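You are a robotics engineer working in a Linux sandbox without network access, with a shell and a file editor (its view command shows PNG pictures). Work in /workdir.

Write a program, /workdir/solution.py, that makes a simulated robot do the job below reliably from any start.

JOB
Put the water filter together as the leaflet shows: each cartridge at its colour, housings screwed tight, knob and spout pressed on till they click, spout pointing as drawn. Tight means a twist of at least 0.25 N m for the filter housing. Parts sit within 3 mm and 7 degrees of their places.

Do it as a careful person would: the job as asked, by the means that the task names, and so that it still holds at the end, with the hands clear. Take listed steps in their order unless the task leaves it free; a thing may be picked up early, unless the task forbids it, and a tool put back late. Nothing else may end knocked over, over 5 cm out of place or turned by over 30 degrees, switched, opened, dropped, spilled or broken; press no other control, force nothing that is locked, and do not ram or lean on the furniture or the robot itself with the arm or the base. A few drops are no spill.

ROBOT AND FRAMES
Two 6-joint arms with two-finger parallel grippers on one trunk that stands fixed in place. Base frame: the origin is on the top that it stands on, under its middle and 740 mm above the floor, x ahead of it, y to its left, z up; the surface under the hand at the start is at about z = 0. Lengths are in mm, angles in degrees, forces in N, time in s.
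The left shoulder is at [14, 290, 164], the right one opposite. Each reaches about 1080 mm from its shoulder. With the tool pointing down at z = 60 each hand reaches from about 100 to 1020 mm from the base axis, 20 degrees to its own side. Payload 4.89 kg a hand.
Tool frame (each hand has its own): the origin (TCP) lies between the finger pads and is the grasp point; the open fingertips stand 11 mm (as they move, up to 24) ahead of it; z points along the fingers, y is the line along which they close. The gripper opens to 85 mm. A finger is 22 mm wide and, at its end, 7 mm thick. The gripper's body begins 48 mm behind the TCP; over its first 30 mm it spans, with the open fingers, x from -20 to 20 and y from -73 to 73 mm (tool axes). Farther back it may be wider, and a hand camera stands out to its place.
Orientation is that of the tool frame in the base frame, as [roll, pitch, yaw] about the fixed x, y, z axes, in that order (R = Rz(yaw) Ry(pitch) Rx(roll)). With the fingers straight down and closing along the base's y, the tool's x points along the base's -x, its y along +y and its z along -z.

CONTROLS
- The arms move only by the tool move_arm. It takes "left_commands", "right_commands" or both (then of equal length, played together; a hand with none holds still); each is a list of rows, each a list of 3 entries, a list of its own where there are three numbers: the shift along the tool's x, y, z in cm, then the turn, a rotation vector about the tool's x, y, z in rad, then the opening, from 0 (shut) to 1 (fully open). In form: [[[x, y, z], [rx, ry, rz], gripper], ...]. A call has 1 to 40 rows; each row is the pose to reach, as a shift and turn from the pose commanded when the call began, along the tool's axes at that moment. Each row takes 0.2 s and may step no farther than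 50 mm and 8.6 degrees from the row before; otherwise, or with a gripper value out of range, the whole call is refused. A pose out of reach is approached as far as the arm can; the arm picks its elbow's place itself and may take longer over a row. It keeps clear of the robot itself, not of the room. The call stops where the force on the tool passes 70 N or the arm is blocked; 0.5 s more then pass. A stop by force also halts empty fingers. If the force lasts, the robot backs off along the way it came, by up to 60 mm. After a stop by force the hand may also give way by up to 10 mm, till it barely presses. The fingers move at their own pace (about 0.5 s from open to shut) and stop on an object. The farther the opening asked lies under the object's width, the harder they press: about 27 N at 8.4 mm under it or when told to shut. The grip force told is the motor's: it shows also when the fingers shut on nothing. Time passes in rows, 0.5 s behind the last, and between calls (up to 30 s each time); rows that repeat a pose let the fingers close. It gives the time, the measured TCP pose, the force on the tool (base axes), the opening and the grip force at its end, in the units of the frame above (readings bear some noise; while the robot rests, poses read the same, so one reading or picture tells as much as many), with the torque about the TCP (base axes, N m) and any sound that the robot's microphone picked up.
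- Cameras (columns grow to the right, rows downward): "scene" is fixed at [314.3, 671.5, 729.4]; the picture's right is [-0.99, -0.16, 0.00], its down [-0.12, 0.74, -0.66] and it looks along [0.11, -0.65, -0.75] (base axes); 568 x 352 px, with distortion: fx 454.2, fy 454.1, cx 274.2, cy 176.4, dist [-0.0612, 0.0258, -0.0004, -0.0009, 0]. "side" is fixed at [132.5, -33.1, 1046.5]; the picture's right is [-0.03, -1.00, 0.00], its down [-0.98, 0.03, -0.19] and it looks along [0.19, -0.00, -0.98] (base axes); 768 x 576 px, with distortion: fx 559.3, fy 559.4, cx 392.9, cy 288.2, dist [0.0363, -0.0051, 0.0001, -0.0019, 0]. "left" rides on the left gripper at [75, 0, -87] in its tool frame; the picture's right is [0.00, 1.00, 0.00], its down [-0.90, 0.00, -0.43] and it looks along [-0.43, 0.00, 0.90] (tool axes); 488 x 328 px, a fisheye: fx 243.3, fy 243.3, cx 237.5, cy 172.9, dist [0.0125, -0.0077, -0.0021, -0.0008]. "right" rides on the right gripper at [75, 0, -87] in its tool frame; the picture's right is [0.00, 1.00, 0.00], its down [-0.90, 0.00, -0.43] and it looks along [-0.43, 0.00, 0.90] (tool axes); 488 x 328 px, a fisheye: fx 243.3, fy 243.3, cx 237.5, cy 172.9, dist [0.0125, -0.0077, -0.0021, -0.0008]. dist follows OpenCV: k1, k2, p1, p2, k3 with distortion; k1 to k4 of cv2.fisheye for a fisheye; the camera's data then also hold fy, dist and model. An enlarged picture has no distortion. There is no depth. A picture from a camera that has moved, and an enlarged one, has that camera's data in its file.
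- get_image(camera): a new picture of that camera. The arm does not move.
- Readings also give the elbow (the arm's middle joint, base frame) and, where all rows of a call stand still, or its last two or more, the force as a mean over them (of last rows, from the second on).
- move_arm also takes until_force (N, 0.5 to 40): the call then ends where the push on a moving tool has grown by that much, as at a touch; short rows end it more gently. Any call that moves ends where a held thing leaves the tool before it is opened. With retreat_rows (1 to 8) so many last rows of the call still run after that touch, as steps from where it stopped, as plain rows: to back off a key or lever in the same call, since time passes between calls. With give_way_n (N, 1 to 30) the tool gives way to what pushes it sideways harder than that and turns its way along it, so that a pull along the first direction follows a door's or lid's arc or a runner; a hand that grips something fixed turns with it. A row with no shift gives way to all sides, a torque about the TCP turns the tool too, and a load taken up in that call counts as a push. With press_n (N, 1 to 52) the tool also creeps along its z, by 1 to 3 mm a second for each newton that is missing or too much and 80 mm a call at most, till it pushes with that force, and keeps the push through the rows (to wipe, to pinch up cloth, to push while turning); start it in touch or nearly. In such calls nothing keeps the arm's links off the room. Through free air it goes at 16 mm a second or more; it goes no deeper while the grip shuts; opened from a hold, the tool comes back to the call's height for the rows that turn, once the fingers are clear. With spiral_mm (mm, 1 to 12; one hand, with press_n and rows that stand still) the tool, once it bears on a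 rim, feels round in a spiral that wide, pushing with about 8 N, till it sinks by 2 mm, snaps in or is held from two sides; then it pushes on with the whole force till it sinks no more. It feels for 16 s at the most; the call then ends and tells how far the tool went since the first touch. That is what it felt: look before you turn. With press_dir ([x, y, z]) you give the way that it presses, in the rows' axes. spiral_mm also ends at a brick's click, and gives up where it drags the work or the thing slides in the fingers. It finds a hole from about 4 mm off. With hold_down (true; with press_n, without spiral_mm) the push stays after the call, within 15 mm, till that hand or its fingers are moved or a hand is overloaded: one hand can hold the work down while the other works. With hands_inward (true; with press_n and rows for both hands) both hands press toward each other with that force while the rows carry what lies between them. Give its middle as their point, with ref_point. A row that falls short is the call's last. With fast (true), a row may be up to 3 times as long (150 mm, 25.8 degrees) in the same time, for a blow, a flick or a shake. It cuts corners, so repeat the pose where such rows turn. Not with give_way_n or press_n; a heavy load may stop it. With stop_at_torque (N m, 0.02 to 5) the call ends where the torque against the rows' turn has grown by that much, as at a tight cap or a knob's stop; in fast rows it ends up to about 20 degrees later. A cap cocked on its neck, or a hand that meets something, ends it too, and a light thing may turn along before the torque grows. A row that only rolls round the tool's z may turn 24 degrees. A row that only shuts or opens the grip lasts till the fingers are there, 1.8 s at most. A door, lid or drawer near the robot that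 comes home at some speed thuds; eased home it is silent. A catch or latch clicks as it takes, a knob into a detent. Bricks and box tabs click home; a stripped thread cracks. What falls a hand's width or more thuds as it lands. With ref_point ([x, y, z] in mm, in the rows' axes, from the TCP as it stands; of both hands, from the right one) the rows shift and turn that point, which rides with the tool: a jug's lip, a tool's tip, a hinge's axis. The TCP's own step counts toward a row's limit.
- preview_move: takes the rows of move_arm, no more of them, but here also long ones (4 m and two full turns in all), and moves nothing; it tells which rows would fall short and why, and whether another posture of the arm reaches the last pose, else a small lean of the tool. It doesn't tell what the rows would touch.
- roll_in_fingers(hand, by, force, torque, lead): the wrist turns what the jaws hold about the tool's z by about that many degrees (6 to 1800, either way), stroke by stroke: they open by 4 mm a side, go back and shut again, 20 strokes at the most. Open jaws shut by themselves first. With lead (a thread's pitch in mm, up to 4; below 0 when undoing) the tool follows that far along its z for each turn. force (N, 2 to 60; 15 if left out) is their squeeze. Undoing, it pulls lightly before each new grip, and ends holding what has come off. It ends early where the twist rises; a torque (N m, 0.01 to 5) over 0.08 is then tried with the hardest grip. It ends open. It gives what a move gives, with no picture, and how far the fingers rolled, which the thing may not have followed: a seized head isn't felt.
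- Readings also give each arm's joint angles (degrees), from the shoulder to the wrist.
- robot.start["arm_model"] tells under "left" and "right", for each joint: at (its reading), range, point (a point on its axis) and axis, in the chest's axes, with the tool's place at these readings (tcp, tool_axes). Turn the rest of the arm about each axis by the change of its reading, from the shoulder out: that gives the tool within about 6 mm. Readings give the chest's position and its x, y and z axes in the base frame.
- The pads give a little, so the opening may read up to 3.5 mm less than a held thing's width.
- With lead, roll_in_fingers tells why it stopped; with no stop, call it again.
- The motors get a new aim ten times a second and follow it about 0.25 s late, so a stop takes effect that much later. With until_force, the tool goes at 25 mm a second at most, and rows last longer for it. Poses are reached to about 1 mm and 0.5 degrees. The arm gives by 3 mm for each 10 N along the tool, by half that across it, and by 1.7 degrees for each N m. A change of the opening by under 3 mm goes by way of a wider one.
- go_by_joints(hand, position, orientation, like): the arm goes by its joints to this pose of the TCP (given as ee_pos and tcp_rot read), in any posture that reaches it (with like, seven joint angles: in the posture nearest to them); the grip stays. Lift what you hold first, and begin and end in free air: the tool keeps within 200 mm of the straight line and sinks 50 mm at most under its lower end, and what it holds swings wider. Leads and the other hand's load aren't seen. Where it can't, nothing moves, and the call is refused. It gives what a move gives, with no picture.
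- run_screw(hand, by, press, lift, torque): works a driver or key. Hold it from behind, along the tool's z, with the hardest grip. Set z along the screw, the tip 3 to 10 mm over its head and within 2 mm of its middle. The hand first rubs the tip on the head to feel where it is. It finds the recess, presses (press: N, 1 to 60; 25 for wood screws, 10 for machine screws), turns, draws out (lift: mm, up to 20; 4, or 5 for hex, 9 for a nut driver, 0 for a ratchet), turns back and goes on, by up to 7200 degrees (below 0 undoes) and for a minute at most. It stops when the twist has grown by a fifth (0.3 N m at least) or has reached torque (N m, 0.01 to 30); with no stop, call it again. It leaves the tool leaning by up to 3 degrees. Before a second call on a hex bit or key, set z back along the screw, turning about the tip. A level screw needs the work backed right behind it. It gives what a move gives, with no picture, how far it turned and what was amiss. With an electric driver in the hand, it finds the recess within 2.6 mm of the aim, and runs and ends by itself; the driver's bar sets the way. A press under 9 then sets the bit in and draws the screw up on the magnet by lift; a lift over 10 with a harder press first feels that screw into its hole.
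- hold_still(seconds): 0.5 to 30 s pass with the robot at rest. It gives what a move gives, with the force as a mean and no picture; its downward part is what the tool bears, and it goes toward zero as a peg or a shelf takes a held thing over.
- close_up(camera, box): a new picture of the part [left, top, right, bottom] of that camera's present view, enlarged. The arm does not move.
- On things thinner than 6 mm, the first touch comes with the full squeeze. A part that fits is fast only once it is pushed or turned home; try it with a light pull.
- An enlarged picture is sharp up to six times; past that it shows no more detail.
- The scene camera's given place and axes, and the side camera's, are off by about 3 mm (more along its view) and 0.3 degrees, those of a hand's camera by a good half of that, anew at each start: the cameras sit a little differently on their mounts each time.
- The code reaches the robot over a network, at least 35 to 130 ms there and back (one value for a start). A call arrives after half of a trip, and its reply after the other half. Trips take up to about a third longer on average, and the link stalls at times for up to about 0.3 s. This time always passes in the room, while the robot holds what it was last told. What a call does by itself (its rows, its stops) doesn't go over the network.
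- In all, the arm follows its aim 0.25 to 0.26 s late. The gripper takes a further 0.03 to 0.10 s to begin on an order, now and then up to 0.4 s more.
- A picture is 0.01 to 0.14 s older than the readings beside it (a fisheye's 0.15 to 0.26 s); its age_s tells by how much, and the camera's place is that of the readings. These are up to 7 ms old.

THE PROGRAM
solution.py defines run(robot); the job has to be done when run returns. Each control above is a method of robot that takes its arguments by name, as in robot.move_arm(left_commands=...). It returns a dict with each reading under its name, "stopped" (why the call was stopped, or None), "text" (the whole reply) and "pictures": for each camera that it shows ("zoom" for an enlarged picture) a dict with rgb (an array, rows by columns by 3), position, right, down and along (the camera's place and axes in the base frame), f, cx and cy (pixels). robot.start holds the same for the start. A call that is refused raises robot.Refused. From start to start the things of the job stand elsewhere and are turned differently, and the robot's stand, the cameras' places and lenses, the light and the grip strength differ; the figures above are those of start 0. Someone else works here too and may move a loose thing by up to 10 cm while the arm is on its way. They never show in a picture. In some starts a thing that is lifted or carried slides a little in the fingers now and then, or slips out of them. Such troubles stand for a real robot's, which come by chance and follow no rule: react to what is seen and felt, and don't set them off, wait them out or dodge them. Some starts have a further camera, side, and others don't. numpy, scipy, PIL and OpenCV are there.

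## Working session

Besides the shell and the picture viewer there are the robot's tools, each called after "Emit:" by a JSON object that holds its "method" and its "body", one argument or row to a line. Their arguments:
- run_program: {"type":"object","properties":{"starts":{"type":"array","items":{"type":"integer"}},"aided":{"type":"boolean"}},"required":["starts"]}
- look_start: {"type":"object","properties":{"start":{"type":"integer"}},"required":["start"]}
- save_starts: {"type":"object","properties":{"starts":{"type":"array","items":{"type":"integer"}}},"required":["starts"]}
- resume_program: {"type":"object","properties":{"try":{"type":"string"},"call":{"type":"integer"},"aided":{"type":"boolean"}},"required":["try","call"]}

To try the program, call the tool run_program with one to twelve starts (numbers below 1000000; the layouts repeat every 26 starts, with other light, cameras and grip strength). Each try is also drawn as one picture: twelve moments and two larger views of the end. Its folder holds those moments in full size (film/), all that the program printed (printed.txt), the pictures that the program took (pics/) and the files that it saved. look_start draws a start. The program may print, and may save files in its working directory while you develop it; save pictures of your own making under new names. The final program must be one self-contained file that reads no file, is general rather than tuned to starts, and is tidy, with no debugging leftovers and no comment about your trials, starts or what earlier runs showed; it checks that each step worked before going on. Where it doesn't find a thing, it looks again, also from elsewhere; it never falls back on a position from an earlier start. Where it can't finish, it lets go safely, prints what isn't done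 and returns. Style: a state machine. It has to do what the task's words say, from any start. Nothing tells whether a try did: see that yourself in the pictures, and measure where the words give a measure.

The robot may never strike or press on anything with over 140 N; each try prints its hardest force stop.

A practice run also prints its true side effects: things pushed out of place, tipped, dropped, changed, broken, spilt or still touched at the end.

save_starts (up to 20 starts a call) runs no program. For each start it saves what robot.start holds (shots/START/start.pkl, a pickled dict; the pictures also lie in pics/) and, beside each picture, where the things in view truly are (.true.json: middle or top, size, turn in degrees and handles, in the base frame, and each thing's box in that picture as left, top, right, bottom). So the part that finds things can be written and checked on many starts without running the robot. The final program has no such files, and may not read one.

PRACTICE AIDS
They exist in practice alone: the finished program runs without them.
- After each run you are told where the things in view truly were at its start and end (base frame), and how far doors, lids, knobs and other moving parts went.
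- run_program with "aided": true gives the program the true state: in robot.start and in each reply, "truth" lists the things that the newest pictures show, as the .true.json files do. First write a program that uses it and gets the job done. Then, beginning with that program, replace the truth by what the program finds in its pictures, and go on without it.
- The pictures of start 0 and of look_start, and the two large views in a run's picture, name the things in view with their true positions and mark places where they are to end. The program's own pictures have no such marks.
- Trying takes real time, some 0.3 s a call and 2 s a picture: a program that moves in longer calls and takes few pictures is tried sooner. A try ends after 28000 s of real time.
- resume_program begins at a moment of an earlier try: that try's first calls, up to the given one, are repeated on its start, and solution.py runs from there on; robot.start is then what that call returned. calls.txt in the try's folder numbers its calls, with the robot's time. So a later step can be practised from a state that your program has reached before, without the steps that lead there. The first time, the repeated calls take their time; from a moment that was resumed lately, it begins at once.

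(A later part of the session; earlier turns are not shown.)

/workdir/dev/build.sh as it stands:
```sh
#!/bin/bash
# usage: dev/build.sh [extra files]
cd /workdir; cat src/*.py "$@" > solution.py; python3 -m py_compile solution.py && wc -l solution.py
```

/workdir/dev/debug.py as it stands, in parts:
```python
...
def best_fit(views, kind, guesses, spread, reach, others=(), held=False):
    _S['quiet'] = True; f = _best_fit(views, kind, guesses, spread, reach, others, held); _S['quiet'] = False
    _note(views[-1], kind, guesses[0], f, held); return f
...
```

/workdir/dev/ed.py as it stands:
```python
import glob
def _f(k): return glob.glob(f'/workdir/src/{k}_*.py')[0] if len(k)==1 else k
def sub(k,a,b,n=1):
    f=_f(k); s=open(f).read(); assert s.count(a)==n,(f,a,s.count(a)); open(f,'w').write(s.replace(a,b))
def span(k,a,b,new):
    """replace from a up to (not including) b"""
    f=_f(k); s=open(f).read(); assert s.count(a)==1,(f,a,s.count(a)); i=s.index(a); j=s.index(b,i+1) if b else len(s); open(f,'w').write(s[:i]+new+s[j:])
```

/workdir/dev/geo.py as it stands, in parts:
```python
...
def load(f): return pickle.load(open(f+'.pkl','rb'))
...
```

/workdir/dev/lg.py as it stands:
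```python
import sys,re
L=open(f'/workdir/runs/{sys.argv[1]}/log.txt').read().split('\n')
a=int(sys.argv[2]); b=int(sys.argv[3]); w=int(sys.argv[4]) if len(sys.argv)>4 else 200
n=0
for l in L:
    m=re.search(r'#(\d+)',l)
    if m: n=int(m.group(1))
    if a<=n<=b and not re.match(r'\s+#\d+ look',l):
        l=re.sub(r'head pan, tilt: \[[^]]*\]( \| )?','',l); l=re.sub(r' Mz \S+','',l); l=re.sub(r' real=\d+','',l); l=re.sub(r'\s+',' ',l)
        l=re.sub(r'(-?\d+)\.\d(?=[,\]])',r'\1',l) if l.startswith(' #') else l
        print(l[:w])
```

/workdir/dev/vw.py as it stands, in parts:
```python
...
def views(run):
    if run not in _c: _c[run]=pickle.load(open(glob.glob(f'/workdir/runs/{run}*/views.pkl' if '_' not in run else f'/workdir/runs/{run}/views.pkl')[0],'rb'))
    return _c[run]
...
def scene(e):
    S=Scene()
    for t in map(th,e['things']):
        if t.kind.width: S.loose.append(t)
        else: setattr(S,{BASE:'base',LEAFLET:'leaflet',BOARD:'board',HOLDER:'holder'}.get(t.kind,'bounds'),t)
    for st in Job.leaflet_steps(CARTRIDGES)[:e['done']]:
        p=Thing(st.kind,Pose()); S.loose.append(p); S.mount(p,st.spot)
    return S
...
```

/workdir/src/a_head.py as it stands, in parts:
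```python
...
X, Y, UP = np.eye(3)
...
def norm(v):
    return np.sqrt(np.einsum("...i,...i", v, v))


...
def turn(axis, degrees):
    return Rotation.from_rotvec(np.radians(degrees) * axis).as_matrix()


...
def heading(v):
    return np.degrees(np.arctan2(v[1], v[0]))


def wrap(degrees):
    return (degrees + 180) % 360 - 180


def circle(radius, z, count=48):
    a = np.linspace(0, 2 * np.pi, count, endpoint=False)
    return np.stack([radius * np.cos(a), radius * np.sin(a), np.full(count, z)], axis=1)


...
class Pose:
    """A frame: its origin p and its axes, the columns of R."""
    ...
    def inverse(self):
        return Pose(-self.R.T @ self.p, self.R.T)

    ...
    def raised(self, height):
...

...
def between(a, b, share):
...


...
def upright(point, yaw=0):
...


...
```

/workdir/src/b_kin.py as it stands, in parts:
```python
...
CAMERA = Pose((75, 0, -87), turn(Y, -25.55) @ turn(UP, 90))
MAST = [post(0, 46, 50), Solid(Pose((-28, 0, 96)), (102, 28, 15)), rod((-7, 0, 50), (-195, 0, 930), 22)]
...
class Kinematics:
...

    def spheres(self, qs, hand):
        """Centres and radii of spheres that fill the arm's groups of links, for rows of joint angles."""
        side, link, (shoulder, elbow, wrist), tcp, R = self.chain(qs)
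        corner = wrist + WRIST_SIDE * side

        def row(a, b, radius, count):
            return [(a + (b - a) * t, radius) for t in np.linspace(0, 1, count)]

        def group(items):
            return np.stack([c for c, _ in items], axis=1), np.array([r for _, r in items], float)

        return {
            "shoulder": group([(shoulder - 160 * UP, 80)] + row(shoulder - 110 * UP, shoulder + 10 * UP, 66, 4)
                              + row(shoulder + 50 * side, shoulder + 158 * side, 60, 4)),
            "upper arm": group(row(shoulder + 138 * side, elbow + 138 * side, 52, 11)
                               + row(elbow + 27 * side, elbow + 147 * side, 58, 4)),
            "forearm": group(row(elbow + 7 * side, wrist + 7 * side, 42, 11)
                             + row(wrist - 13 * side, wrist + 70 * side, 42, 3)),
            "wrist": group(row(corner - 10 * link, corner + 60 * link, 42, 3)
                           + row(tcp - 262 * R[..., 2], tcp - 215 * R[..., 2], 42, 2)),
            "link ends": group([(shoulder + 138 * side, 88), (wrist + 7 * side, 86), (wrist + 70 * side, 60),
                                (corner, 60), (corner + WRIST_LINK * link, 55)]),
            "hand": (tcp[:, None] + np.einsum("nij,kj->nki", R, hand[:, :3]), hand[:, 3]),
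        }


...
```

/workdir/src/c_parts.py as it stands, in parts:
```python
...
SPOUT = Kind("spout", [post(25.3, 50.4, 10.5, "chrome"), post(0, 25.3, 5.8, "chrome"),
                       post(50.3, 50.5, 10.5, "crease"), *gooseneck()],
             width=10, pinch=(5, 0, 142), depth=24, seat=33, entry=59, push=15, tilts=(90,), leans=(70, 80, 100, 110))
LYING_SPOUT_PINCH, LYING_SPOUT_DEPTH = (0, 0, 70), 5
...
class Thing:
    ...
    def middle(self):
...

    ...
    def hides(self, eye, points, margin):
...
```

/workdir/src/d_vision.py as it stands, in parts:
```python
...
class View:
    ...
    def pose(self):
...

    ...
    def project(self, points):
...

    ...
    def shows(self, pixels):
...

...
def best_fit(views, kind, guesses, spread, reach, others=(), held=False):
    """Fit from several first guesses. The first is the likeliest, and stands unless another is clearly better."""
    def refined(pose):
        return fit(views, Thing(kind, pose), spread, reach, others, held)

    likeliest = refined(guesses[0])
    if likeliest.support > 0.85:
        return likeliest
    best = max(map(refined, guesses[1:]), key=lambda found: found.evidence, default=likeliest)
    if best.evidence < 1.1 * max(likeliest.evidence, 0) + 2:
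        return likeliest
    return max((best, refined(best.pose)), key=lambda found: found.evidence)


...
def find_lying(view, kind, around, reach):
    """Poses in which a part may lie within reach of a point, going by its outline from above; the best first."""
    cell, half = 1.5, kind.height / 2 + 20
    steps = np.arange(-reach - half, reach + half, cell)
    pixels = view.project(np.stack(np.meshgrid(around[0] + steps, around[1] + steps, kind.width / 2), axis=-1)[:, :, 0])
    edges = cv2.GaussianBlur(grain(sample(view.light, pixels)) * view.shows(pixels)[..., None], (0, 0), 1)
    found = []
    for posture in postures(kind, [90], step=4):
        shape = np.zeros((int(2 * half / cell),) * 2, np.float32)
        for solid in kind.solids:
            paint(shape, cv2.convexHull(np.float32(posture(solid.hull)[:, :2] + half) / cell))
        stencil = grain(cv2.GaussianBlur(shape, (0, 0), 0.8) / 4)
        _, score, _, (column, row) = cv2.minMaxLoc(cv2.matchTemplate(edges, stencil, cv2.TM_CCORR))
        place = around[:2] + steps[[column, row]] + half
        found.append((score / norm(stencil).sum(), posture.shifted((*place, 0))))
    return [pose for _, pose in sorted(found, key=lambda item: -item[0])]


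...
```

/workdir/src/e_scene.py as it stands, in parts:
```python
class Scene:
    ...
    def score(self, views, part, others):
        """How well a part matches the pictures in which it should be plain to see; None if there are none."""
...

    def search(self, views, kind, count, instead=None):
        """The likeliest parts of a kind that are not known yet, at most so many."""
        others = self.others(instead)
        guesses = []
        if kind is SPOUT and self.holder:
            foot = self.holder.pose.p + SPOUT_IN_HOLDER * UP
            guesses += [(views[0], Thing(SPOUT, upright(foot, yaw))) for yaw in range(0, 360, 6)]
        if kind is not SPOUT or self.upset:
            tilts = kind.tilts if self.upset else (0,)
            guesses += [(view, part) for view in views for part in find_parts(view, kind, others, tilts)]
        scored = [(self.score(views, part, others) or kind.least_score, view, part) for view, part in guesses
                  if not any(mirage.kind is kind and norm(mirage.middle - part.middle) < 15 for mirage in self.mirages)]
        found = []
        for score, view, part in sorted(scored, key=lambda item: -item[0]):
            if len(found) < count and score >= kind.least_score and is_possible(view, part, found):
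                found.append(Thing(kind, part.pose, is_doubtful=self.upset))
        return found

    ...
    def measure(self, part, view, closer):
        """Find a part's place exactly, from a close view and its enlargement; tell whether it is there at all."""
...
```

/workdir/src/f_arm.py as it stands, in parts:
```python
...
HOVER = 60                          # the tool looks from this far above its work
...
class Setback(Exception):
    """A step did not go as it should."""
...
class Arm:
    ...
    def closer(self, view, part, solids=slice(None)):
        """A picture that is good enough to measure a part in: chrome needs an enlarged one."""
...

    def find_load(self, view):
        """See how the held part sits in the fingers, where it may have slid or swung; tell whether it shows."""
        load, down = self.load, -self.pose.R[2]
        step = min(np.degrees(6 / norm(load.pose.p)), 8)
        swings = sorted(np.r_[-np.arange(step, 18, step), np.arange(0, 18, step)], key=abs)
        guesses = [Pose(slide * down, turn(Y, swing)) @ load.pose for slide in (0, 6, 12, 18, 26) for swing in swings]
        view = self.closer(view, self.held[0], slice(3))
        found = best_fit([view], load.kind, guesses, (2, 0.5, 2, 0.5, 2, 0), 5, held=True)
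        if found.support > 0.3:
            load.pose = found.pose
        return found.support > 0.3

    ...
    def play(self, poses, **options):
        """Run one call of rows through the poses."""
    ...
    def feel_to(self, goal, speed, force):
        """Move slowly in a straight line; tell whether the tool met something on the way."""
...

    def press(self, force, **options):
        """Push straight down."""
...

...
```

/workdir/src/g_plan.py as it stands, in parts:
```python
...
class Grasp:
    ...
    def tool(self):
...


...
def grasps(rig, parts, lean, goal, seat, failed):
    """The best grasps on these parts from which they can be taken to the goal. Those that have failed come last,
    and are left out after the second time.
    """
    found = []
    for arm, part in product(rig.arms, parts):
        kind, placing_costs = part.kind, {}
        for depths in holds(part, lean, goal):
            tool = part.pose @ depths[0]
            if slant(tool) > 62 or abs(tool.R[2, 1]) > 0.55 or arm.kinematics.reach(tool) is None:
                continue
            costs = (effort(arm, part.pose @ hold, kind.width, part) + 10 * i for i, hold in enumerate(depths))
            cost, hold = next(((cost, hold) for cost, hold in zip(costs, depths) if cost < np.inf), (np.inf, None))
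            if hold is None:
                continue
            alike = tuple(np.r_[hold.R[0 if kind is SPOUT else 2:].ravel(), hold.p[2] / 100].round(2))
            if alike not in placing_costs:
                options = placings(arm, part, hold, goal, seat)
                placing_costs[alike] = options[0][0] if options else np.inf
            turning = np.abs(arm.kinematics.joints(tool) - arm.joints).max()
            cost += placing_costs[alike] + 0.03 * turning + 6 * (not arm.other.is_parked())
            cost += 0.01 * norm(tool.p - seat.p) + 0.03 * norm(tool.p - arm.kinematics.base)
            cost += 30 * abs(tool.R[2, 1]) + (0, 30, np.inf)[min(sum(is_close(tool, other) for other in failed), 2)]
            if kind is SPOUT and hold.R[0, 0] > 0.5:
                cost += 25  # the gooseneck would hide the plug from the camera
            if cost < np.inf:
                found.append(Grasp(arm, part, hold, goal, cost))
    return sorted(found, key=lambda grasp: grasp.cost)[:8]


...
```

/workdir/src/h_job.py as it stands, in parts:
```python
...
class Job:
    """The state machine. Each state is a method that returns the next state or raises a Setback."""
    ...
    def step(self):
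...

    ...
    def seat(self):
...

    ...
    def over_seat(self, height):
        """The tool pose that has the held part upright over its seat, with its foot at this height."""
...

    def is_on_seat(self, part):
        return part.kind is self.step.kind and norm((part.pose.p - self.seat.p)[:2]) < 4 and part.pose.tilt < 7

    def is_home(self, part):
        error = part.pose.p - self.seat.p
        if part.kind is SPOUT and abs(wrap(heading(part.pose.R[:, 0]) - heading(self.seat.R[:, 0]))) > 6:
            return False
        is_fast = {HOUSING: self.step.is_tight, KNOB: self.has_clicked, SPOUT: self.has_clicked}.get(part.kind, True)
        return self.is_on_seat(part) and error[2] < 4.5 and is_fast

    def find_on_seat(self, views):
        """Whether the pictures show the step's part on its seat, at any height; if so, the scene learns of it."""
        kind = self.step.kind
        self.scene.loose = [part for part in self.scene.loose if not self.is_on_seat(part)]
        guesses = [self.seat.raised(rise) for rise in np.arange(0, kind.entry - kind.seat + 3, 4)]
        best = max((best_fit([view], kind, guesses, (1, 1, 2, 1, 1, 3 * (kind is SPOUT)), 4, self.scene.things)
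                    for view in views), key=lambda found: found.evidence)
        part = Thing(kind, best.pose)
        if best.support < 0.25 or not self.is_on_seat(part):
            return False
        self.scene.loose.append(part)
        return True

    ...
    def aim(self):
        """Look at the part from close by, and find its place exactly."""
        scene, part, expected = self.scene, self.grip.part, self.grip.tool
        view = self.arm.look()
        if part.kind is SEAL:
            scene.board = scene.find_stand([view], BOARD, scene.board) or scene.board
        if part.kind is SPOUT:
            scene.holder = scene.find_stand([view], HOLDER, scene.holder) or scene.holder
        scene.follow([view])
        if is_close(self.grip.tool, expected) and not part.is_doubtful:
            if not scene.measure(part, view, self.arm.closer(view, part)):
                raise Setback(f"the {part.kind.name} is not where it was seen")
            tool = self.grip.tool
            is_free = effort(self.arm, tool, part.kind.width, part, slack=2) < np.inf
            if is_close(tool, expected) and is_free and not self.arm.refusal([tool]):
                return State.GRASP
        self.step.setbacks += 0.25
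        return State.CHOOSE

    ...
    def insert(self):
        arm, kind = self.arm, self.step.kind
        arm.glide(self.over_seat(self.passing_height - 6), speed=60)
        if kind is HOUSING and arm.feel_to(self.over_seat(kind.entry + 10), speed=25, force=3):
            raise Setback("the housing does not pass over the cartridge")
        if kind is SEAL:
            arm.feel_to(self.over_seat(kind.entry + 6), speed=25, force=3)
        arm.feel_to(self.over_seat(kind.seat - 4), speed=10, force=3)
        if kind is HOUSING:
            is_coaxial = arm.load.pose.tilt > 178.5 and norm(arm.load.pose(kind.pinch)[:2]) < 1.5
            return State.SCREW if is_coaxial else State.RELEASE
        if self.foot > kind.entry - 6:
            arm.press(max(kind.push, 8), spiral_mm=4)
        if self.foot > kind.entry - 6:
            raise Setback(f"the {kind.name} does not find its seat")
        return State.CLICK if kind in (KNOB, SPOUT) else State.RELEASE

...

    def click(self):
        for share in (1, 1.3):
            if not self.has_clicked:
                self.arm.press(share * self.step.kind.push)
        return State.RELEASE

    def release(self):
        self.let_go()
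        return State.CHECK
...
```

```bash
cd /workdir; for s in 19 24; do echo == $s; n=$(grep -m1 '^CHOOSE \[10' runs/023_start$s/log.txt | sed 's/.*#//'); python3 dev/lg.py 023_start$s $n $((n+34)) 230 | grep -v 'scene' | head -44; done
```

```text
== 19
 fit v47 base sup 0.72 ev 85 at [353.6 78.9 0. ] moved [-0. -0.2 0. ] turned 0.0 err [ 1.1 -1.1 0. ] tilt 0.0/0 (1)
 fit v47 knob sup 0.94 ev 31 at [325.9 -58.9 34.8] moved [-0.3 0.3 -0.2] turned 0.0 err [-0.1 0.1 -0.2] tilt 0.0/0 (1)
CHOOSE [9 knob sb0] t=594 #240
CHOOSE [10 spout sb0] t=594 #240
 #242 r15 [446, -260, 223] [179, 0, 107] F [-0, -0, 0] gap 28.0 
 grasp right SEAT slant 0 cost 26 [ 446.8 -260.6 162.6]
AIM [10 spout sb0] t=598 #242
 fit v48 spout holder sup 0.65 ev 44 at [ 443.3 -256. 0. ] moved [-2. -0.2 0. ] turned 0.6 err [ 0.3 -0. 0. ] tilt 0.0/0 (1)
 fit v49 spout sup 0.50 ev 48 at [ 443.6 -257.8 20. ] moved [ 0.4 -1.8 0. ] turned 0.2 err [ 1. -0. 0.] tilt 0.0/1 (1)
GRASP [10 spout sb0] t=598 #245
 #246 r1 [444, -262, 210] [-180, 0, 107] F [-0, 0, -0] gap 28.0 
 #247 r10 {'until_force': 4} [444, -261, 162] [-180, 0, 107] F [-0, -0, 0] gap 28.0 
 #248 r1 [444, -261, 162] [179, 0, 107] F [0, 0, -0] gap 10.1 
 #249 r4 [444, -261, 209] [-180, 0, 107] F [-1, -1, 0] gap 10.1 
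CARRY [10 spout sb0] t=606 #249
 #251 r7 [381, -63, 218] [179, 0, 90] F [1, -0, 0] gap 10.1 
ALIGN [10 spout sb0] t=608 #251
 fit v51 spout HELD sup 0.37 ev 39 at [379. -36.3 58.3] moved [23.3 -2.2 17.1] turned 9.2 err [-6.8 17.5 -3.2] tilt 9.3/5 (1)
 fit v50 base sup 0.82 ev 63 at [353.6 79.1 0. ] moved [-0. 0.2 0. ] turned 0.1 err [ 1.1 -0.9 0. ] tilt 0.0/0 (1)
 #254 r2 [380, -59, 237] [179, 9, 90] F [0, 0, -1] gap 10.1 
 fit v53 spout HELD sup 0.28 ev 28 at [377. -41. 44.7] moved [22.9 -3.8 27.1] turned 5.8 err [ -8.2 26.8 -40.3] tilt 5.7/13 (1)
!!! align Setback the spout is not to be made out in the fingers
RECOVER [10 spout sb1] t=617 #256
 #258 r6 [378, -59, 297] [179, 9, 90] F [0, -0, 0] gap 10.1 
CARRY [10 spout sb1] t=630 #258
 #260 r4 [378, -59, 236] [179, 9, 90] F [0, -0, -1] gap 10.1 
ALIGN [10 spout sb1] t=631 #260
 fit v55 spout HELD sup 0.35 ev 41 at [377.6 -44.4 39.7] moved [19.3 -1.6 32.3] turned 3.5 err [ -6.9 25. -43.2] tilt 3.6/13 (1)
 fit v54 base sup 0.95 ev 59 at [353.8 79.1 0. ] moved [ 0.3 -0. 0. ] turned 0.1 err [ 1.3 -0.9 0. ] tilt 0.0/0 (1)
 #263 r3 [376, -62, 272] [178, 12, 90] F [0, 0, -1] gap 10.1 
 fit v57 spout HELD sup 0.28 ev 25 at [377.5 -44.4 42.6] moved [22.3 0.1 28.4] turned 3.8 err [ -5.5 32.9 -79.4] tilt 3.8/16 (1)
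!!! align Setback the spout is not to be made out in the fingers
RECOVER [10 spout sb2] t=643 #265
SURVEY [10 spout sb2] t=643 #265
 #267 r19 [109, -177, 621] [180, -0, -135] F [-0, -0, 0] gap 10.1 
 #269 l11 [386, 240, 428] [180, -15, 179] F [0, 0, -0] gap 73.5 
 #272 l11 [110, 179, 622] [-179, 0, 134] F [0, -0, -0] gap 73.5 
 #274 l9 [248, 149, 402] [179, -20, 179] F [0, 0, 0] gap 73.5 
== 24
 fit v45 base sup 0.59 ev 71 at [355.7 178.1 0. ] moved [1.4 0. 0. ] turned 0.6 err [ 2.2 -0.1 0. ] tilt 0.0/0 (1)
 fit v45 knob sup 0.94 ev 30 at [326.1 40.4 34.5] moved [ 0.3 -0. -0.5] turned 0.1 err [ 1.1 0.4 -0.5] tilt 0.1/0 (1)
CHOOSE [9 knob sb0] t=630 #241
CHOOSE [10 spout sb0] t=630 #241
 #243 r14 [519, -90, 222] [180, 0, 113] F [0, 0, -0] gap 28.0 
 grasp right SEAT slant 0 cost 31 [520. -90.9 162.6]
AIM [10 spout sb0] t=634 #243
 fit v46 spout holder sup 0.52 ev 31 at [516.7 -86.2 0. ] moved [0.7 0.8 0. ] turned 0.9 err [0.7 0.8 0. ] tilt 0.0/0 (2)
 fit v47 spout sup 0.55 ev 49 at [517.2 -88.3 20. ] moved [ 0.5 -2.1 0. ] turned 1.2 err [-0.1 0.4 0. ] tilt 0.0/1 (1)
GRASP [10 spout sb0] t=634 #246
 #247 r1 [518, -93, 210] [-180, 0, 112] F [-0, 0, -0] gap 28.0 
 #248 r10 {'until_force': 4} [519, -91, 162] [-180, 0, 112] F [0, -0, 0] gap 28.0 
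 #249 r1 [519, -91, 162] [-180, 0, 112] F [-0, 0, 0] gap 9.9 
 #250 r4 [519, -91, 210] [-180, 0, 112] F [-0, -0, -0] gap 9.9 
CARRY [10 spout sb0] t=644 #250
 #252 r7 [379, 35, 217] [179, 0, 89] F [1, -0, 0] gap 9.9 
ALIGN [10 spout sb0] t=646 #252
 fit v49 spout HELD sup 0.32 ev 23 at [381.9 31.6 47.2] moved [-7.5 1.5 27.8] turned 3.6 err [ -4.2 4.6 -10.1] tilt 3.9/5 (1)
 fit v48 base sup 0.87 ev 60 at [354.2 178.1 0. ] moved [-1.5 0.1 0. ] turned 0.5 err [0.7 0.1 0. ] tilt 0.0/0 (1)
 #255 r3 [377, 32, 245] [-179, -3, 89] F [0, -0, -0] gap 9.9 
 fit v51 spout HELD sup 0.33 ev 38 at [378.1 52.5 44.4] moved [11.1 0.9 31.1] turned 4.6 err [ -4. 12.7 -43. ] tilt 4.5/3 (1)
 fit v50 base sup 0.80 ev 67 at [354. 178. 0.] moved [-0.2 -0.2 0. ] turned 0.0 err [ 0.5 -0.1 0. ] tilt 0.0/0 (1)
 #258 r3 [377, 36, 275] [-179, 1, 89] F [0, 0, -0] gap 9.9 
 fit v53 spout HELD sup 0.37 ev 46 at [378.1 50.6 43.6] moved [10.6 1.5 30.1] turned 2.0 err [ -3.3 16.3 -74.4] tilt 2.0/4 (1)
 fit v52 base sup 0.90 ev 64 at [353.4 178.5 0. ] moved [-0.6 0.5 0. ] turned 0.0 err [-0.1 0.5 0. ] tilt 0.0/0 (1)
 #261 r3 [376, 34, 307] [-179, 3, 90] F [0, 0, -0] gap 9.9 
 fit v55 spout HELD sup 0.36 ev 42 at [378. 50.5 45.5] moved [10.6 1.8 29. ] turned 1.8 err [ -3.1 20.3 -105.5] tilt 1.9/6 (1)
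 fit v54 base sup 0.92 ev 62 at [353.8 178.4 0. ] moved [ 0.4 -0.1 0. ] turned 0.0 err [0.3 0.4 0. ] tilt 0.0/0 (1)
INSERT [10 spout sb0] t=681 #263
 #264 r2 [375, 32, 330] [-179, 4, 90] F [0, -0, -0] gap 9.9 
 #265 r20 {'until_force': 3} [377, 33, 291] [-179, 4, 90] F [0, 0, -0] gap 9.9 
CLICK [10 spout sb0] t=700 #265
 #266 r8 {'press_n': 15} [376, 33, 245] [-179, 4, 90] F [0, -0, -0] gap 9.9 
 #267 r8 {'press_n': 19.5} [376, 33, 198] [-179, 4, 90] F [0, 0, -0] gap 9.9 
RELEASE [10 spout sb0] t=704 #267
 #268 r1 [376, 33, 198] [-179, 4, 90] F [0, -0, -1] gap 27.7 
 #270 r6 [376, 32, 258] [-179, 4, 90] F [0, 0, -0] gap 27.7 
CHECK [10 spout sb0] t=707 #270
 fit v56 base sup 0.83 ev 55 at [354.2 178.1 0. ] moved [ 0.5 -0.3 0. ] turned 0.1 err [0.7 0. 0. ] tilt 0.0/0 (1)
 fit v57 spout sup 0.13 ev -10 at [377.2 41.1 32.5] moved [-0.4 1.1 -0.5] turned 0.4 err [59.9 63.3 90.4] tilt 0.2/104 (1)
!!! check Setback the spout is not to be seen on its seat
RECOVER [10 spout sb1] t=707 #272
 #274 r6 [377, 33, 317] [-179, 4, 90] F [0, 0, 0] gap 27.7 
SURVEY [10 spout sb1] t=712 #274
```

```bash
cd /workdir; python3 dev/vw.py 4 380 023_start19:51 023_start19:53 023_start24:49 023_start24:51 023_start15:$(grep -m1 'spout HELD' runs/023_start15/log.txt | sed 's/.*fit v\([0-9]*\).*/\1/') 023_start16:$(grep -m1 'spout HELD' runs/023_start16/log.txt | sed 's/.*fit v\([0-9]*\).*/\1/') 023_start22:$(grep -m1 'spout HELD' runs/023_start22/log.txt | sed 's/.*fit v\([0-9]*\).*/\1/') 023_start25:$(grep -m1 'spout HELD' runs/023_start25/log.txt | sed 's/.*fit v\([0-9]*\).*/\1/'); grep -H 'spout HELD' runs/0{17,19,23}*/log.txt | sed 's/runs.//; s/.log.txt: *fit//; s/spout HELD//; s/at \[[^]]*\]//' | grep -v '023_start19\|023_start24' | cut -c1-130
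```

```text
017_start1 v59  sup 0.58  moved [ 1.1 -0.1 -2.5] turned 0.8 err [-0.4 -3.1 -3.3] tilt 0.8/1  (26)
017_start2 v57  sup 0.67  moved [-6.2 -0.8 -1.4] turned 2.0 err [ 0.7 -2.5 -5.5] tilt 5.0/2  (28)
017_start2 v58  sup 0.63  moved [-1.2 -0.1  0.5] turned 0.4 err [ 0.5 -2.8 -3.3] tilt 0.4/2  (26)
017_start4 v52  sup 0.51  moved [ 1.9 -1.   0.1] turned 0.6 err [ -0.4  -9.9 -21.5] tilt 6.6/3  (28)
017_start4 v53  sup 0.53  moved [-4.8  1.6 -0.2] turned 1.6 err [  0.6 -11.3 -23.8] tilt 8.5/1  (26)
019_start0 v52  sup 0.66 ev 120  moved [2.6 0.  1.6] turned 1.9 err [0.2 0.  0.6] tilt 2.2/3  (1)
019_start0 v54  sup 0.78 ev 127  moved [-0.   0.   0.8] turned 0.2 err [ 0.6 -0.5  0.3] tilt 0.3/1  (1)
019_start10 v50  sup 0.71 ev 122  moved [ 0.7 -0.1 -0.4] turned 1.1 err [ 0.5 -0.3  0.8] tilt 1.0/1  (1)
019_start10 v52  sup 0.71 ev 125  moved [-0.  -0.1  0.2] turned 0.1 err [-0.  -0.7 -0.3] tilt 0.4/1  (1)
019_start12 v55  sup 0.74 ev 129  moved [ 1.4 -0.4 -0.5] turned 1.3 err [ 1.1 -0.4 -0.5] tilt 1.3/1  (1)
019_start12 v57  sup 0.78 ev 132  moved [ 0.7 -0.2  0.4] turned 0.9 err [ 0.7 -1.6 -0.6] tilt 0.9/0  (1)
019_start12 v59  sup 0.75 ev 129  moved [ 0.2  0.  -0.1] turned 0.3 err [ 0.8 -1.4 -0.4] tilt 0.1/1  (1)
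019_start13 v58  sup 0.72 ev 118  moved [ 1.  -1.5 -0.5] turned 1.3 err [ 0.5 -0.5 -0.2] tilt 1.4/2  (1)
019_start14 v49  sup 0.79 ev 127  moved [ 0.3  0.1 -0.5] turned 1.2 err [ 0.8 -0.6  0.8] tilt 1.3/2  (1)
019_start14 v51  sup 0.79 ev 133  moved [ 0.8 -0.2 -0.1] turned 0.9 err [ 1.1 -0.8 -0.1] tilt 0.8/0  (1)
019_start14 v53  sup 0.76 ev 127  moved [-0.1  0.1  0. ] turned 0.0 err [ 0.3 -1.2 -0.2] tilt 0.2/0  (1)
019_start5 v50  sup 0.75 ev 122  moved [ 0.2 -0.1 -1.1] turned 0.8 err [-0.  -0.4  1.2] tilt 0.8/1  (1)
019_start5 v52  sup 0.77 ev 122  moved [ 0.6 -0.1 -0.3] turned 0.5 err [ 0.  -0.1  1.1] tilt 0.6/1  (1)
019_start5 v54  sup 0.80 ev 129  moved [-0.2  0.   0. ] turned 0.2 err [0.9 0.3 0.9] tilt 0.3/1  (1)
019_start7 v49  sup 0.79 ev 124  moved [ 0.7  0.1 -1.1] turned 0.8 err [ 0.6 -0.6  0.7] tilt 0.7/1  (1)
023_start0 v61  sup 0.68 ev 118  moved [ 1.1 -1.1 -0.4] turned 1.3 err [ 1.2 -0.6 -0.1] tilt 1.5/2  (1)
023_start0 v63  sup 0.76 ev 126  moved [ 0.2 -0.1  0.2] turned 0.2 err [ 1.1 -0.3  0.5] tilt 0.4/1  (1)
023_start15 v53  sup 0.80 ev 136  moved [ 0.5  0.3 -0.9] turned 0.9 err [ 0.8 -0.2  0.7] tilt 1.2/2  (1)
023_start15 v55  sup 0.77 ev 126  moved [ 0.2 -0.2  0.2] turned 0.3 err [ 1.  -0.3  0.7] tilt 0.4/0  (1)
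023_start16 v54  sup 0.75 ev 119  moved [ 1.9 -0.1 -0.8] turned 1.7 err [-0.4 -0.8  0.2] tilt 1.9/2  (1)
023_start16 v56  sup 0.72 ev 116  moved [ 0.2 -0.2  0.3] turned 0.3 err [-0.4 -1.3  0.2] tilt 0.6/0  (1)
023_start17 v50  sup 0.71 ev 107  moved [ 0.4 -0.3 -0.5] turned 1.1 err [-0.1  0.1  0.6] tilt 1.2/1  (1)
023_start20 v51  sup 0.74 ev 121  moved [ 0.1  0.2 -1.2] turned 0.8 err [1.1 0.8 1.6] tilt 1.0/1  (1)
023_start20 v53  sup 0.75 ev 115  moved [ 0.2 -0.  -0. ] turned 0.2 err [1.1 0.6 0.8] tilt 0.5/1  (1)
023_start21 v47  sup 0.77 ev 120  moved [ 0.5  0.8 -0.2] turned 1.0 err [-0.7  0.2  0.5] tilt 1.0/1  (1)
023_start21 v49  sup 0.73 ev 113  moved [ 0.2 -0.1 -0.4] turned 0.2 err [-0.6 -0.1  0.9] tilt 0.5/1  (1)
023_start22 v48  sup 0.78 ev 122  moved [ 0.4  0.3 -0.6] turned 0.9 err [-0.5 -0.1  0.1] tilt 0.8/1  (1)
023_start23 v53  sup 0.80 ev 129  moved [ 0.5 -1.1 -0.6] turned 1.2 err [ 1.2 -0.5  0.2] tilt 1.2/1  (1)
023_start23 v55  sup 0.74 ev 118  moved [ 0.7 -0.1 -0.2] turned 0.8 err [0.8 0.2 0.9] tilt 0.8/0  (1)
023_start25 v55  sup 0.72 ev 115  moved [ 1.   1.5 -0.8] turned 1.5 err [-0.1 -0.7  0.5] tilt 1.3/2  (1)
023_start25 v57  sup 0.69 ev 116  moved [ 0.7 -0.1 -0.1] turned 0.7 err [-0.9 -1.  -0.1] tilt 0.8/0  (1)
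```

View /tmp/m.png

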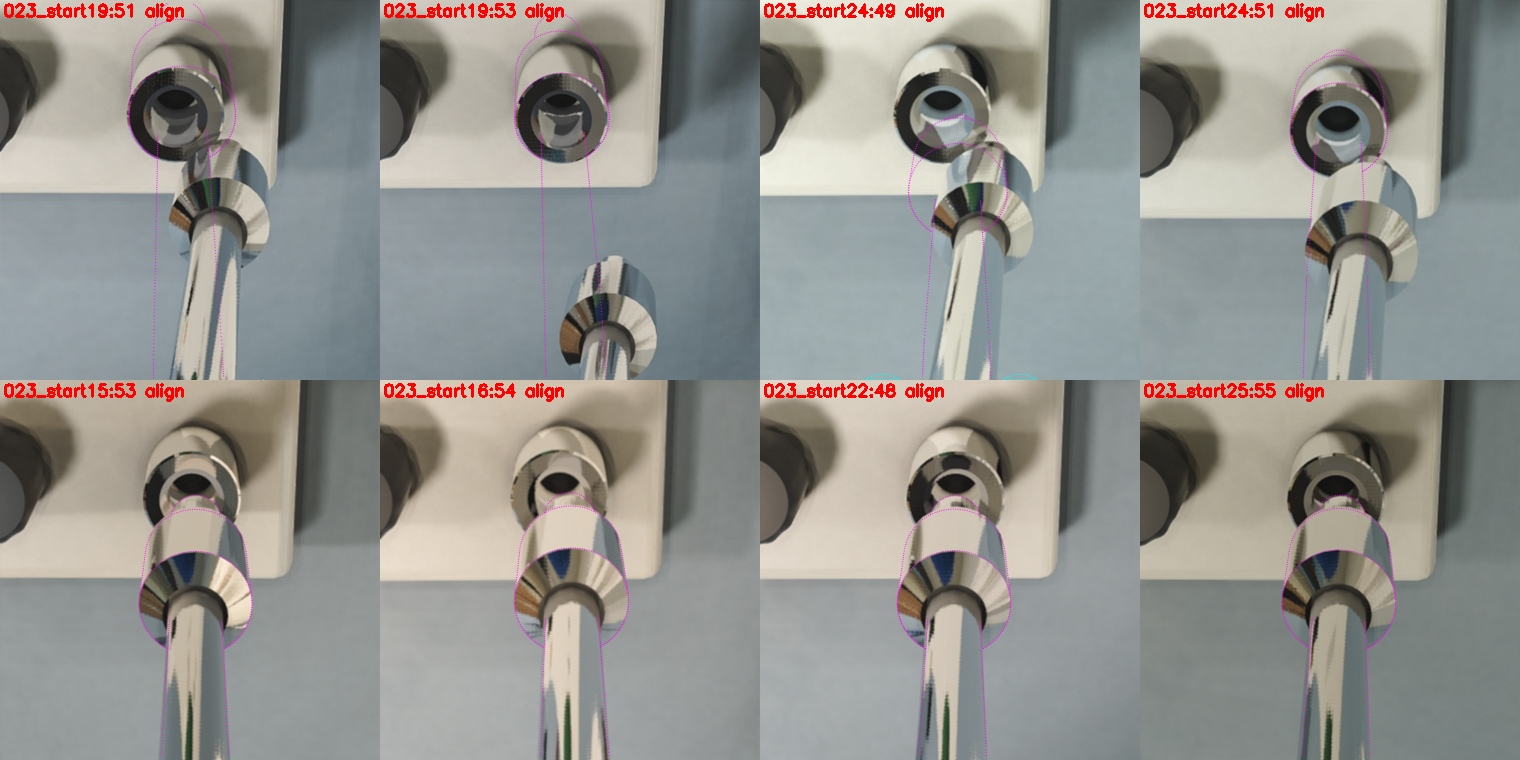

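```bash
cd /workdir; n=$(grep -m1 '^CHOOSE \[9' runs/023_start18/log.txt | sed 's/.*#//'); python3 dev/lg.py 023_start18 $n $((n+45)) 250 | cut -c1-250 | head -44; grep -m2 scene runs/023_start18/log.txt | grep -o 'knob[^;]*'
```

```text
 fit v42 base sup 0.95 ev 127 at [354. 79.3 0. ] moved [ 0.5 -0.3 0. ] turned 0.1 err [0.5 0.3 0. ] tilt 0.0/0 (1)
 fit v42 housing sup 0.63 ev 52 at [354. 29.5 34. ] moved [ 0.3 0.1 -0.6] turned 0.3 err [ 1.2 0.8 -0.5] tilt 0.3/0 (1)
CHOOSE [8 housing sb0] t=564 #226
CHOOSE [9 knob sb0] t=564 #226
 #228 r10 [79, 31, 88] [180, -15, -135] F [0, 0, -0] gap 43.7 
 grasp right SEAT slant 15 cost 67 [79.8 31.8 29.5]
AIM [9 knob sb0] t=570 #228
 fit v43 knob sup 0.00 ev 0 at [77.1 29. 0. ] moved [0. 0. 0.] turned 0.0 err [3.1 5. 0. ] tilt 0.0/0 (1)
!!! aim Setback the knob is not where it was seen
RECOVER [9 knob sb1] t=570 #229
 #231 r6 [80, 32, 148] [180, -14, -135] F [0, -0, 0] gap 43.7 
SURVEY [9 knob sb1] t=572 #231
 #233 r15 [111, -179, 622] [179, 0, -135] F [-0, -0, 0] gap 43.7 
 #235 l11 [385, 241, 429] [-179, -15, -179] F [0, 0, 0] gap 73.7 
 #238 l11 [111, 180, 622] [-179, 0, 135] F [0, 0, 0] gap 73.7 
 #240 r10 [385, -140, 428] [180, -15, 179] F [-0, 0, 0] gap 43.7 
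 scene base [353. 80. 0.]; leaflet [520. 19. 0.]; seal boar [228. 86. 0.]; spout hol [ 432. -243. 0.]; spout [ 432. -242. 20.]; knob [ 413. -459. 0.]
CHOOSE [9 knob sb1] t=584 #241
SHOVE [9 knob sb1] t=584 #241
!!! shove Setback no hand can reach the knob
RECOVER [9 knob sb2] t=584 #241
SURVEY [9 knob sb2] t=584 #241
 #243 r10 [112, -179, 621] [-180, 0, -135] F [0, -0, 0] gap 43.7 
 #245 l11 [386, 239, 429] [179, -15, 179] F [0, 0, 0] gap 73.7 
 #248 l11 [111, 179, 621] [179, 0, 135] F [0, 0, 0] gap 73.7 
 #250 r10 [385, -139, 430] [180, -15, -179] F [-0, -0, -0] gap 43.7 
 scene base [353. 81. 0.]; leaflet [520. 20. 0.]; seal boar [228. 86. 0.]; spout hol [ 431. -241. -0.]; spout [ 432. -242. 20.]; knob [ 413. -459. 0.]
CHOOSE [9 knob sb2] t=606 #251
INSPECT [9 knob sb2] t=606 #251
 #253 r15 [412, -437, 74] [179, 19, 90] F [-0, -0, 0] gap 85.2 
 #257 r5 [413, -430, 141] [179, 0, 89] F [-0, 0, -0] gap 85.2 
 fit v51 knob sup 0.16 ev 5 at [ 471.1 -481.7 12.6] moved [37.4 18.9 -0. ] turned 83.5 err [ 385.2 -504.4 0.6] tilt 90.0/0 (1)
!!! inspect Setback the knob is not where it seemed to be
RECOVER [9 knob sb3] t=614 #259
 #261 r6 [411, -430, 202] [179, 0, 89] F [0, -0, -0] gap 85.2 
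SURVEY [9 knob sb3] t=618 #261
 #263 r19 [111, -179, 621] [179, 0, -135] F [-0, 0, 0] gap 85.2 
 #265 l11 [385, 239, 429] [-180, -15, -179] F [0, 0, 0] gap 73.7 
 #268 l11 [111, 179, 622] [179, 0, 135] F [-0, 0, -0] gap 73.7 
 #270 r10 [383, -139, 430] [179, -15, -179] F [0, 0, 0] gap 85.2 
 scene base [353. 81. 0.]; leaflet [520. 19. 0.]; seal boar [228. 86. 0.]; spout hol [ 432. -242. -0.]; spout [ 432. -242. 20.]; knob LYING [ 280. -461. 13.]
CHOOSE [9 knob sb3] t=630 #271
INSPECT [9 knob sb3] t=630 #271
knob [77. 29.  0.]
knob [ 413. -459.    0.]
```

```bash
cd /workdir; python3 dev/vw.py 3 500 023_start18:43 023_start18:44 023_start18:45 023_start19:50 023_start24:48 023_start22:47
```

```text
(no output)
```

View /tmp/m.png

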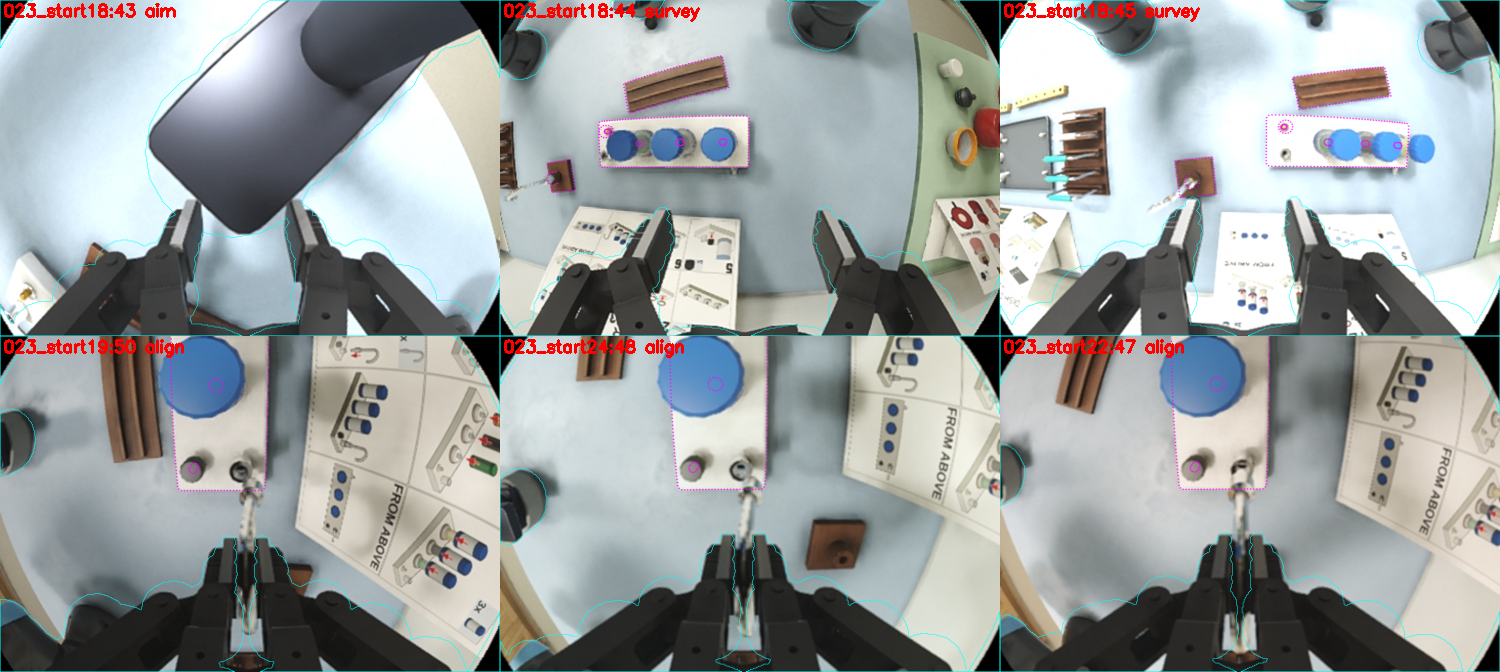

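```bash
cd /workdir/dev; cat > /tmp/q.py <<'E'
import sys; sys.path.insert(0,'/workdir/dev')
from vw import *
for s in (19,24,22,15,16,0):
    V=views(f'023_start{s}')
    for i,e in enumerate(V):
        if e['done']==10 and e['state'] in('aim','align') and e['view']['is_fisheye'] and i<58:
            t=[t for t in e['truth'] if t['name']=='filter spout']; T=Pose(*e['view']['tool'])
            if t: print(s,i,e['state'],t[0]['centre'],'yaw',t[0]['yaw'],'tilt',t[0]['tilt'],'tool yaw %.0f'%heading(-T.R[:,0]),'centre in tool',T.inverse()(t[0]['centre']).round())
E
python3 /tmp/q.py; for s in 19 24 22 15 16 0; do grep -A4 '^GRASP .10' ../runs/023_start$s/log.txt | head -5 | grep -o 'gap [0-9.]*' | tail -2 | tr '\n' ' '; done; echo; for k in seal cartridge housing knob; do echo $k $(grep -h "$k HELD" ../runs/0{19,22,23}*/log.txt | sed 's/.*sup \([0-9.]*\).*/\1/' | sort -n | awk '{a[NR]=$1} END{print NR, a[1],a[2],a[3],a[5],a[int(NR/10)],a[int(NR/2)]}'); done; grep -h 'HELD' ../runs/023*/log.txt | grep -v spout | awk '{for(i=1;i<=NF;i++) if($i=="turned" && $(i+1)>2.5) print}' | cut -c1-170
```

```text
19 48 aim [451.0, -284.0, 101.0] yaw -73.0 tilt 1 tool yaw -72 centre in tool [-23.  -3. 122.]
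19 50 align [387.0, -94.0, 137.0] yaw -86.0 tilt 5 tool yaw -89 centre in tool [-30.   5.  81.]
19 52 align [387.0, -103.0, 163.0] yaw -86.0 tilt 13 tool yaw -90 centre in tool [-30.   5.  80.]
19 54 align [385.0, -102.0, 162.0] yaw -86.0 tilt 13 tool yaw -90 centre in tool [-30.   5.  81.]
19 56 align [383.0, -110.0, 201.0] yaw -86.0 tilt 16 tool yaw -90 centre in tool [-30.   5.  81.]
24 46 aim [528.0, -114.0, 101.0] yaw -67.0 tilt 1 tool yaw -66 centre in tool [-25.  -2. 122.]
24 48 align [385.0, 5.0, 140.0] yaw -87.0 tilt 5 tool yaw -90 centre in tool [-31.   5.  78.]
24 50 align [382.0, 6.0, 166.0] yaw -86.0 tilt 3 tool yaw -90 centre in tool [-31.   5.  77.]
24 52 align [381.0, 4.0, 198.0] yaw -86.0 tilt 4 tool yaw -90 centre in tool [-31.   5.  78.]
24 54 align [381.0, 0.0, 231.0] yaw -85.0 tilt 6 tool yaw -90 centre in tool [-31.   5.  78.]
22 45 aim [454.0, -217.0, 101.0] yaw -59.0 tilt 1 tool yaw -60 centre in tool [-22.   2. 122.]
22 47 align [428.0, -37.0, 156.0] yaw -90.0 tilt 1 tool yaw -90 centre in tool [-23.   1.  62.]
15 50 aim [508.0, -210.0, 101.0] yaw -88.0 tilt 1 tool yaw -90 centre in tool [-23.  -1. 121.]
15 52 align [328.0, -37.0, 155.0] yaw -91.0 tilt 2 tool yaw -91 centre in tool [-23.  -0.  62.]
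15 54 align [327.0, -36.0, 154.0] yaw -91.0 tilt 0 tool yaw -91 centre in tool [-23.  -0.  62.]
16 51 aim [458.0, -159.0, 101.0] yaw -83.0 tilt 1 tool yaw -84 centre in tool [-23.  -2. 121.]
16 53 align [328.0, -86.0, 157.0] yaw -89.0 tilt 2 tool yaw -90 centre in tool [-21.   0.  60.]
16 55 align [327.0, -85.0, 157.0] yaw -89.0 tilt 0 tool yaw -90 centre in tool [-20.   0.  61.]
gap 10.1 gap 10.1 gap 9.9 gap 9.9 gap 9.8 gap 9.8 gap 10.0 gap 10.0 gap 10.0 gap 10.0 gap 10.0 gap 10.0 
seal 101 0.50 0.50 0.50 0.52 0.55 0.89
cartridge 129 0.54 0.75 0.76 0.76 0.81 0.90
housing 100 0.34 0.36 0.37 0.39 0.42 0.48
knob 20 0.39 0.45 0.47 0.52 0.45 0.66
     fit v21 seal HELD sup 0.57 ev 44 at [304.5  79.8  78.6] moved [-0.2 -0.  -0.6] turned 2.6 err [ 1.4 -0.2 -1. ] tilt 2.6/4  (1)
     fit v16 seal HELD sup 0.56 ev 47 at [306.3 199.   77.3] moved [-1.1  0.2  1.3] turned 4.9 err [ 2.1 -0.  -3.3] tilt 4.9/6  (1)
     fit v15 seal HELD sup 0.75 ev 59 at [353.  200.5  82.7] moved [-0.  -0.2 -1.5] turned 2.8 err [-0.1  0.6  0.1] tilt 2.8/4  (1)
     fit v20 seal HELD sup 0.55 ev 35 at [307.1 212.8  81.7] moved [-1.1  0.3 -1.2] turned 2.9 err [ 2.  -0.1 -2.9] tilt 3.1/11  (1)
```

```bash
cd /workdir/dev; grep -h 'spout sup' ../runs/023*/log.txt | grep -v 'err \[ *-\?[0-9][0-9]' | awk '{print $5}' | sort -n | tr '\n' ' '; cat > /tmp/e5.py <<'E'
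import sys; sys.path.insert(0,'/workdir/dev')
from ed import *
sub('c','pinch=(5, 0, 142), depth=24','pinch=(3, 0, 128), depth=24')
sub('d','if likeliest.support > 0.85:','if likeliest.support > (0.6 if kind.colour == "chrome" else 0.85):')
span('f','        step = min(np.degrees(6 / norm(load.pose.p)), 8)','    def spheres(','''        step, is_spout = min(np.degrees(7 / norm(load.pose.p)), 8), load.kind is SPOUT
        swings = sorted(np.r_[-np.arange(step, 18, step), np.arange(0, 18, step)], key=abs)
        guesses = [Pose(slide * down, turn(X, sway) @ turn(Y, swing)) @ load.pose
                   for slide, swing, sway in product((0, 6, 12, 19, 27), swings, (0, -4, 4) if is_spout else [0])]
        view = self.closer(view, self.held[0], slice(3))
        found = best_fit([view], load.kind, guesses, (2, 0.5, 2, 2 if is_spout else 0.5, 2, 0), 5, held=True)
        if found.support < (0.45 if is_spout else 0.3):
            return False
        load.pose = found.pose
        return True

''')
sub('h','''        arm.feel_to(self.over_seat(kind.seat - 4), speed=10, force=3)
''','''        if not arm.feel_to(self.over_seat(kind.seat - 6), speed=10, force=3):
            raise Setback(f"the {kind.name} meets nothing where its seat should be")
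''')
sub('h','''    def click(self):
''','''    def click(self):
        """Press the knob or the spout home; a spout that points aside is first turned in its socket."""
        arm, held = self.arm, self.arm.held[0].pose
        if self.step.kind is SPOUT and abs(self.yaw_error(held)) > 3:
            swivel = upright(held.p, -self.yaw_error(held)) @ Pose(-held.p)
            arm.play([between(arm.aim, swivel @ arm.aim, share) for share in np.linspace(0.04, 1, 25)],
                     stop_at_torque=0.4)
''')
sub('h','''            if not self.has_clicked:
                self.arm.press(''','''            if not self.has_clicked:
                arm.press(''')
sub('h','''        if part.kind is SPOUT and abs(wrap(heading(part.pose.R[:, 0]) - heading(self.seat.R[:, 0]))) > 6:
''','''        if part.kind is SPOUT and abs(self.yaw_error(part.pose)) > 4.5:
''')
sub('h','''    def is_on_seat(self, part):''','''    def yaw_error(self, pose):
        return heading(self.seat.R.T @ pose.R[:, 0])

    def is_on_seat(self, part):''')
span('a','def wrap(','def circle(','')
sub('h','''        guesses = [self.seat.raised(rise) for rise in np.arange(0, kind.entry - kind.seat + 3, 4)]
''','''        guesses = [self.seat.raised(rise) for rise in np.arange(0, kind.entry - kind.seat + 3, 4)]
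        if kind is SPOUT:
            guesses += [self.seat @ upright(rise * UP, yaw) for rise, yaw in product((0, 8), range(-42, 43, 7))]
''')
# hidden parts, mirages
sub('h','''            if not scene.measure(part, view, self.arm.closer(view, part)):
''','''            if view.shows(view.project(part.middle)) and not scene.measure(part, view, self.arm.closer(view, part)):
''')
sub('g','''            if kind is SPOUT and hold.R[0, 0] > 0.5:''','''            eye = (tool.raised(HOVER) @ CAMERA).p
            cost += 25 * any(solid.hides(eye, part.middle[None], 15)[0] for solid in MAST)
            if kind is SPOUT and hold.R[0, 0] > 0.5:''')
span('e','        scored = [(self.score(views, part, others) or kind.least_score, view, part)','        found = []\n        for score, view, part','''        scored = [((self.score(views, part, others) or kind.least_score) - self.distrust(part), view, part)
                  for view, part in guesses]
''')
sub('e','''    def search(self, views''','''    def distrust(self, part):
        """By how much a match counts less where there have been mirages."""
        return 0.2 * sum(mirage.kind is part.kind and norm(mirage.middle - part.middle) < 20 for mirage in self.mirages)

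    def search(self, views''')
E
python3 /tmp/e5.py; grep -n 'wrap(' ../src/*.py; cat > x_sp.py <<'E'


_setup0 = _setup
def _setup(J):
    _setup0(J)
    # a first seating that points aside; every outlook after a drop, then stop
    over = Job.over_seat; n = []
    def over2(self, h):
        P = over(self, h)
        if self.step.kind is SPOUT and _ASIDE and not self.step.setbacks:
            c = self.seat.p; P = upright(c, _ASIDE) @ Pose(-c) @ P
        return P
    Job.over_seat = over2
    click = Job.click
    def click2(self):
        if self.step.kind is SPOUT and _ASIDE and not self.step.setbacks:
            self.arm.load.pose = self.arm.load.pose @ upright((0, 0, 0), -_ASIDE)
        return click(self)
    Job.click = click2
    if _COLLECT:
        comp = J.scene.complete
        def comp2(views, kinds):
            if J.scene.upset and J.step.kind is SPOUT:
                if len(views) >= 8: J.step.setbacks = 99
                return False
            return comp(views, kinds)
        J.scene.complete = comp2
        fos = Job.find_on_seat
        Job.find_on_seat = lambda self, views: len(views) == 1 and fos(self, views)
E
cat > x_cfg.py <<'E'
_SALT, _PLANS, _ASIDE, _COLLECT = 0, ['p'], 16, False
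E
cd ..; dev/build.sh dev/debug.py dev/x_drop.py dev/x_sp.py dev/x_cfg.py
```

```text
0.48 0.50 0.52 0.52 0.52 0.53 0.54 0.55 0.55 0.57 0.57 0.61 0.65 0.65 0.66 0.68 0.69 0.69 0.69 0.73 2084 solution.py
```

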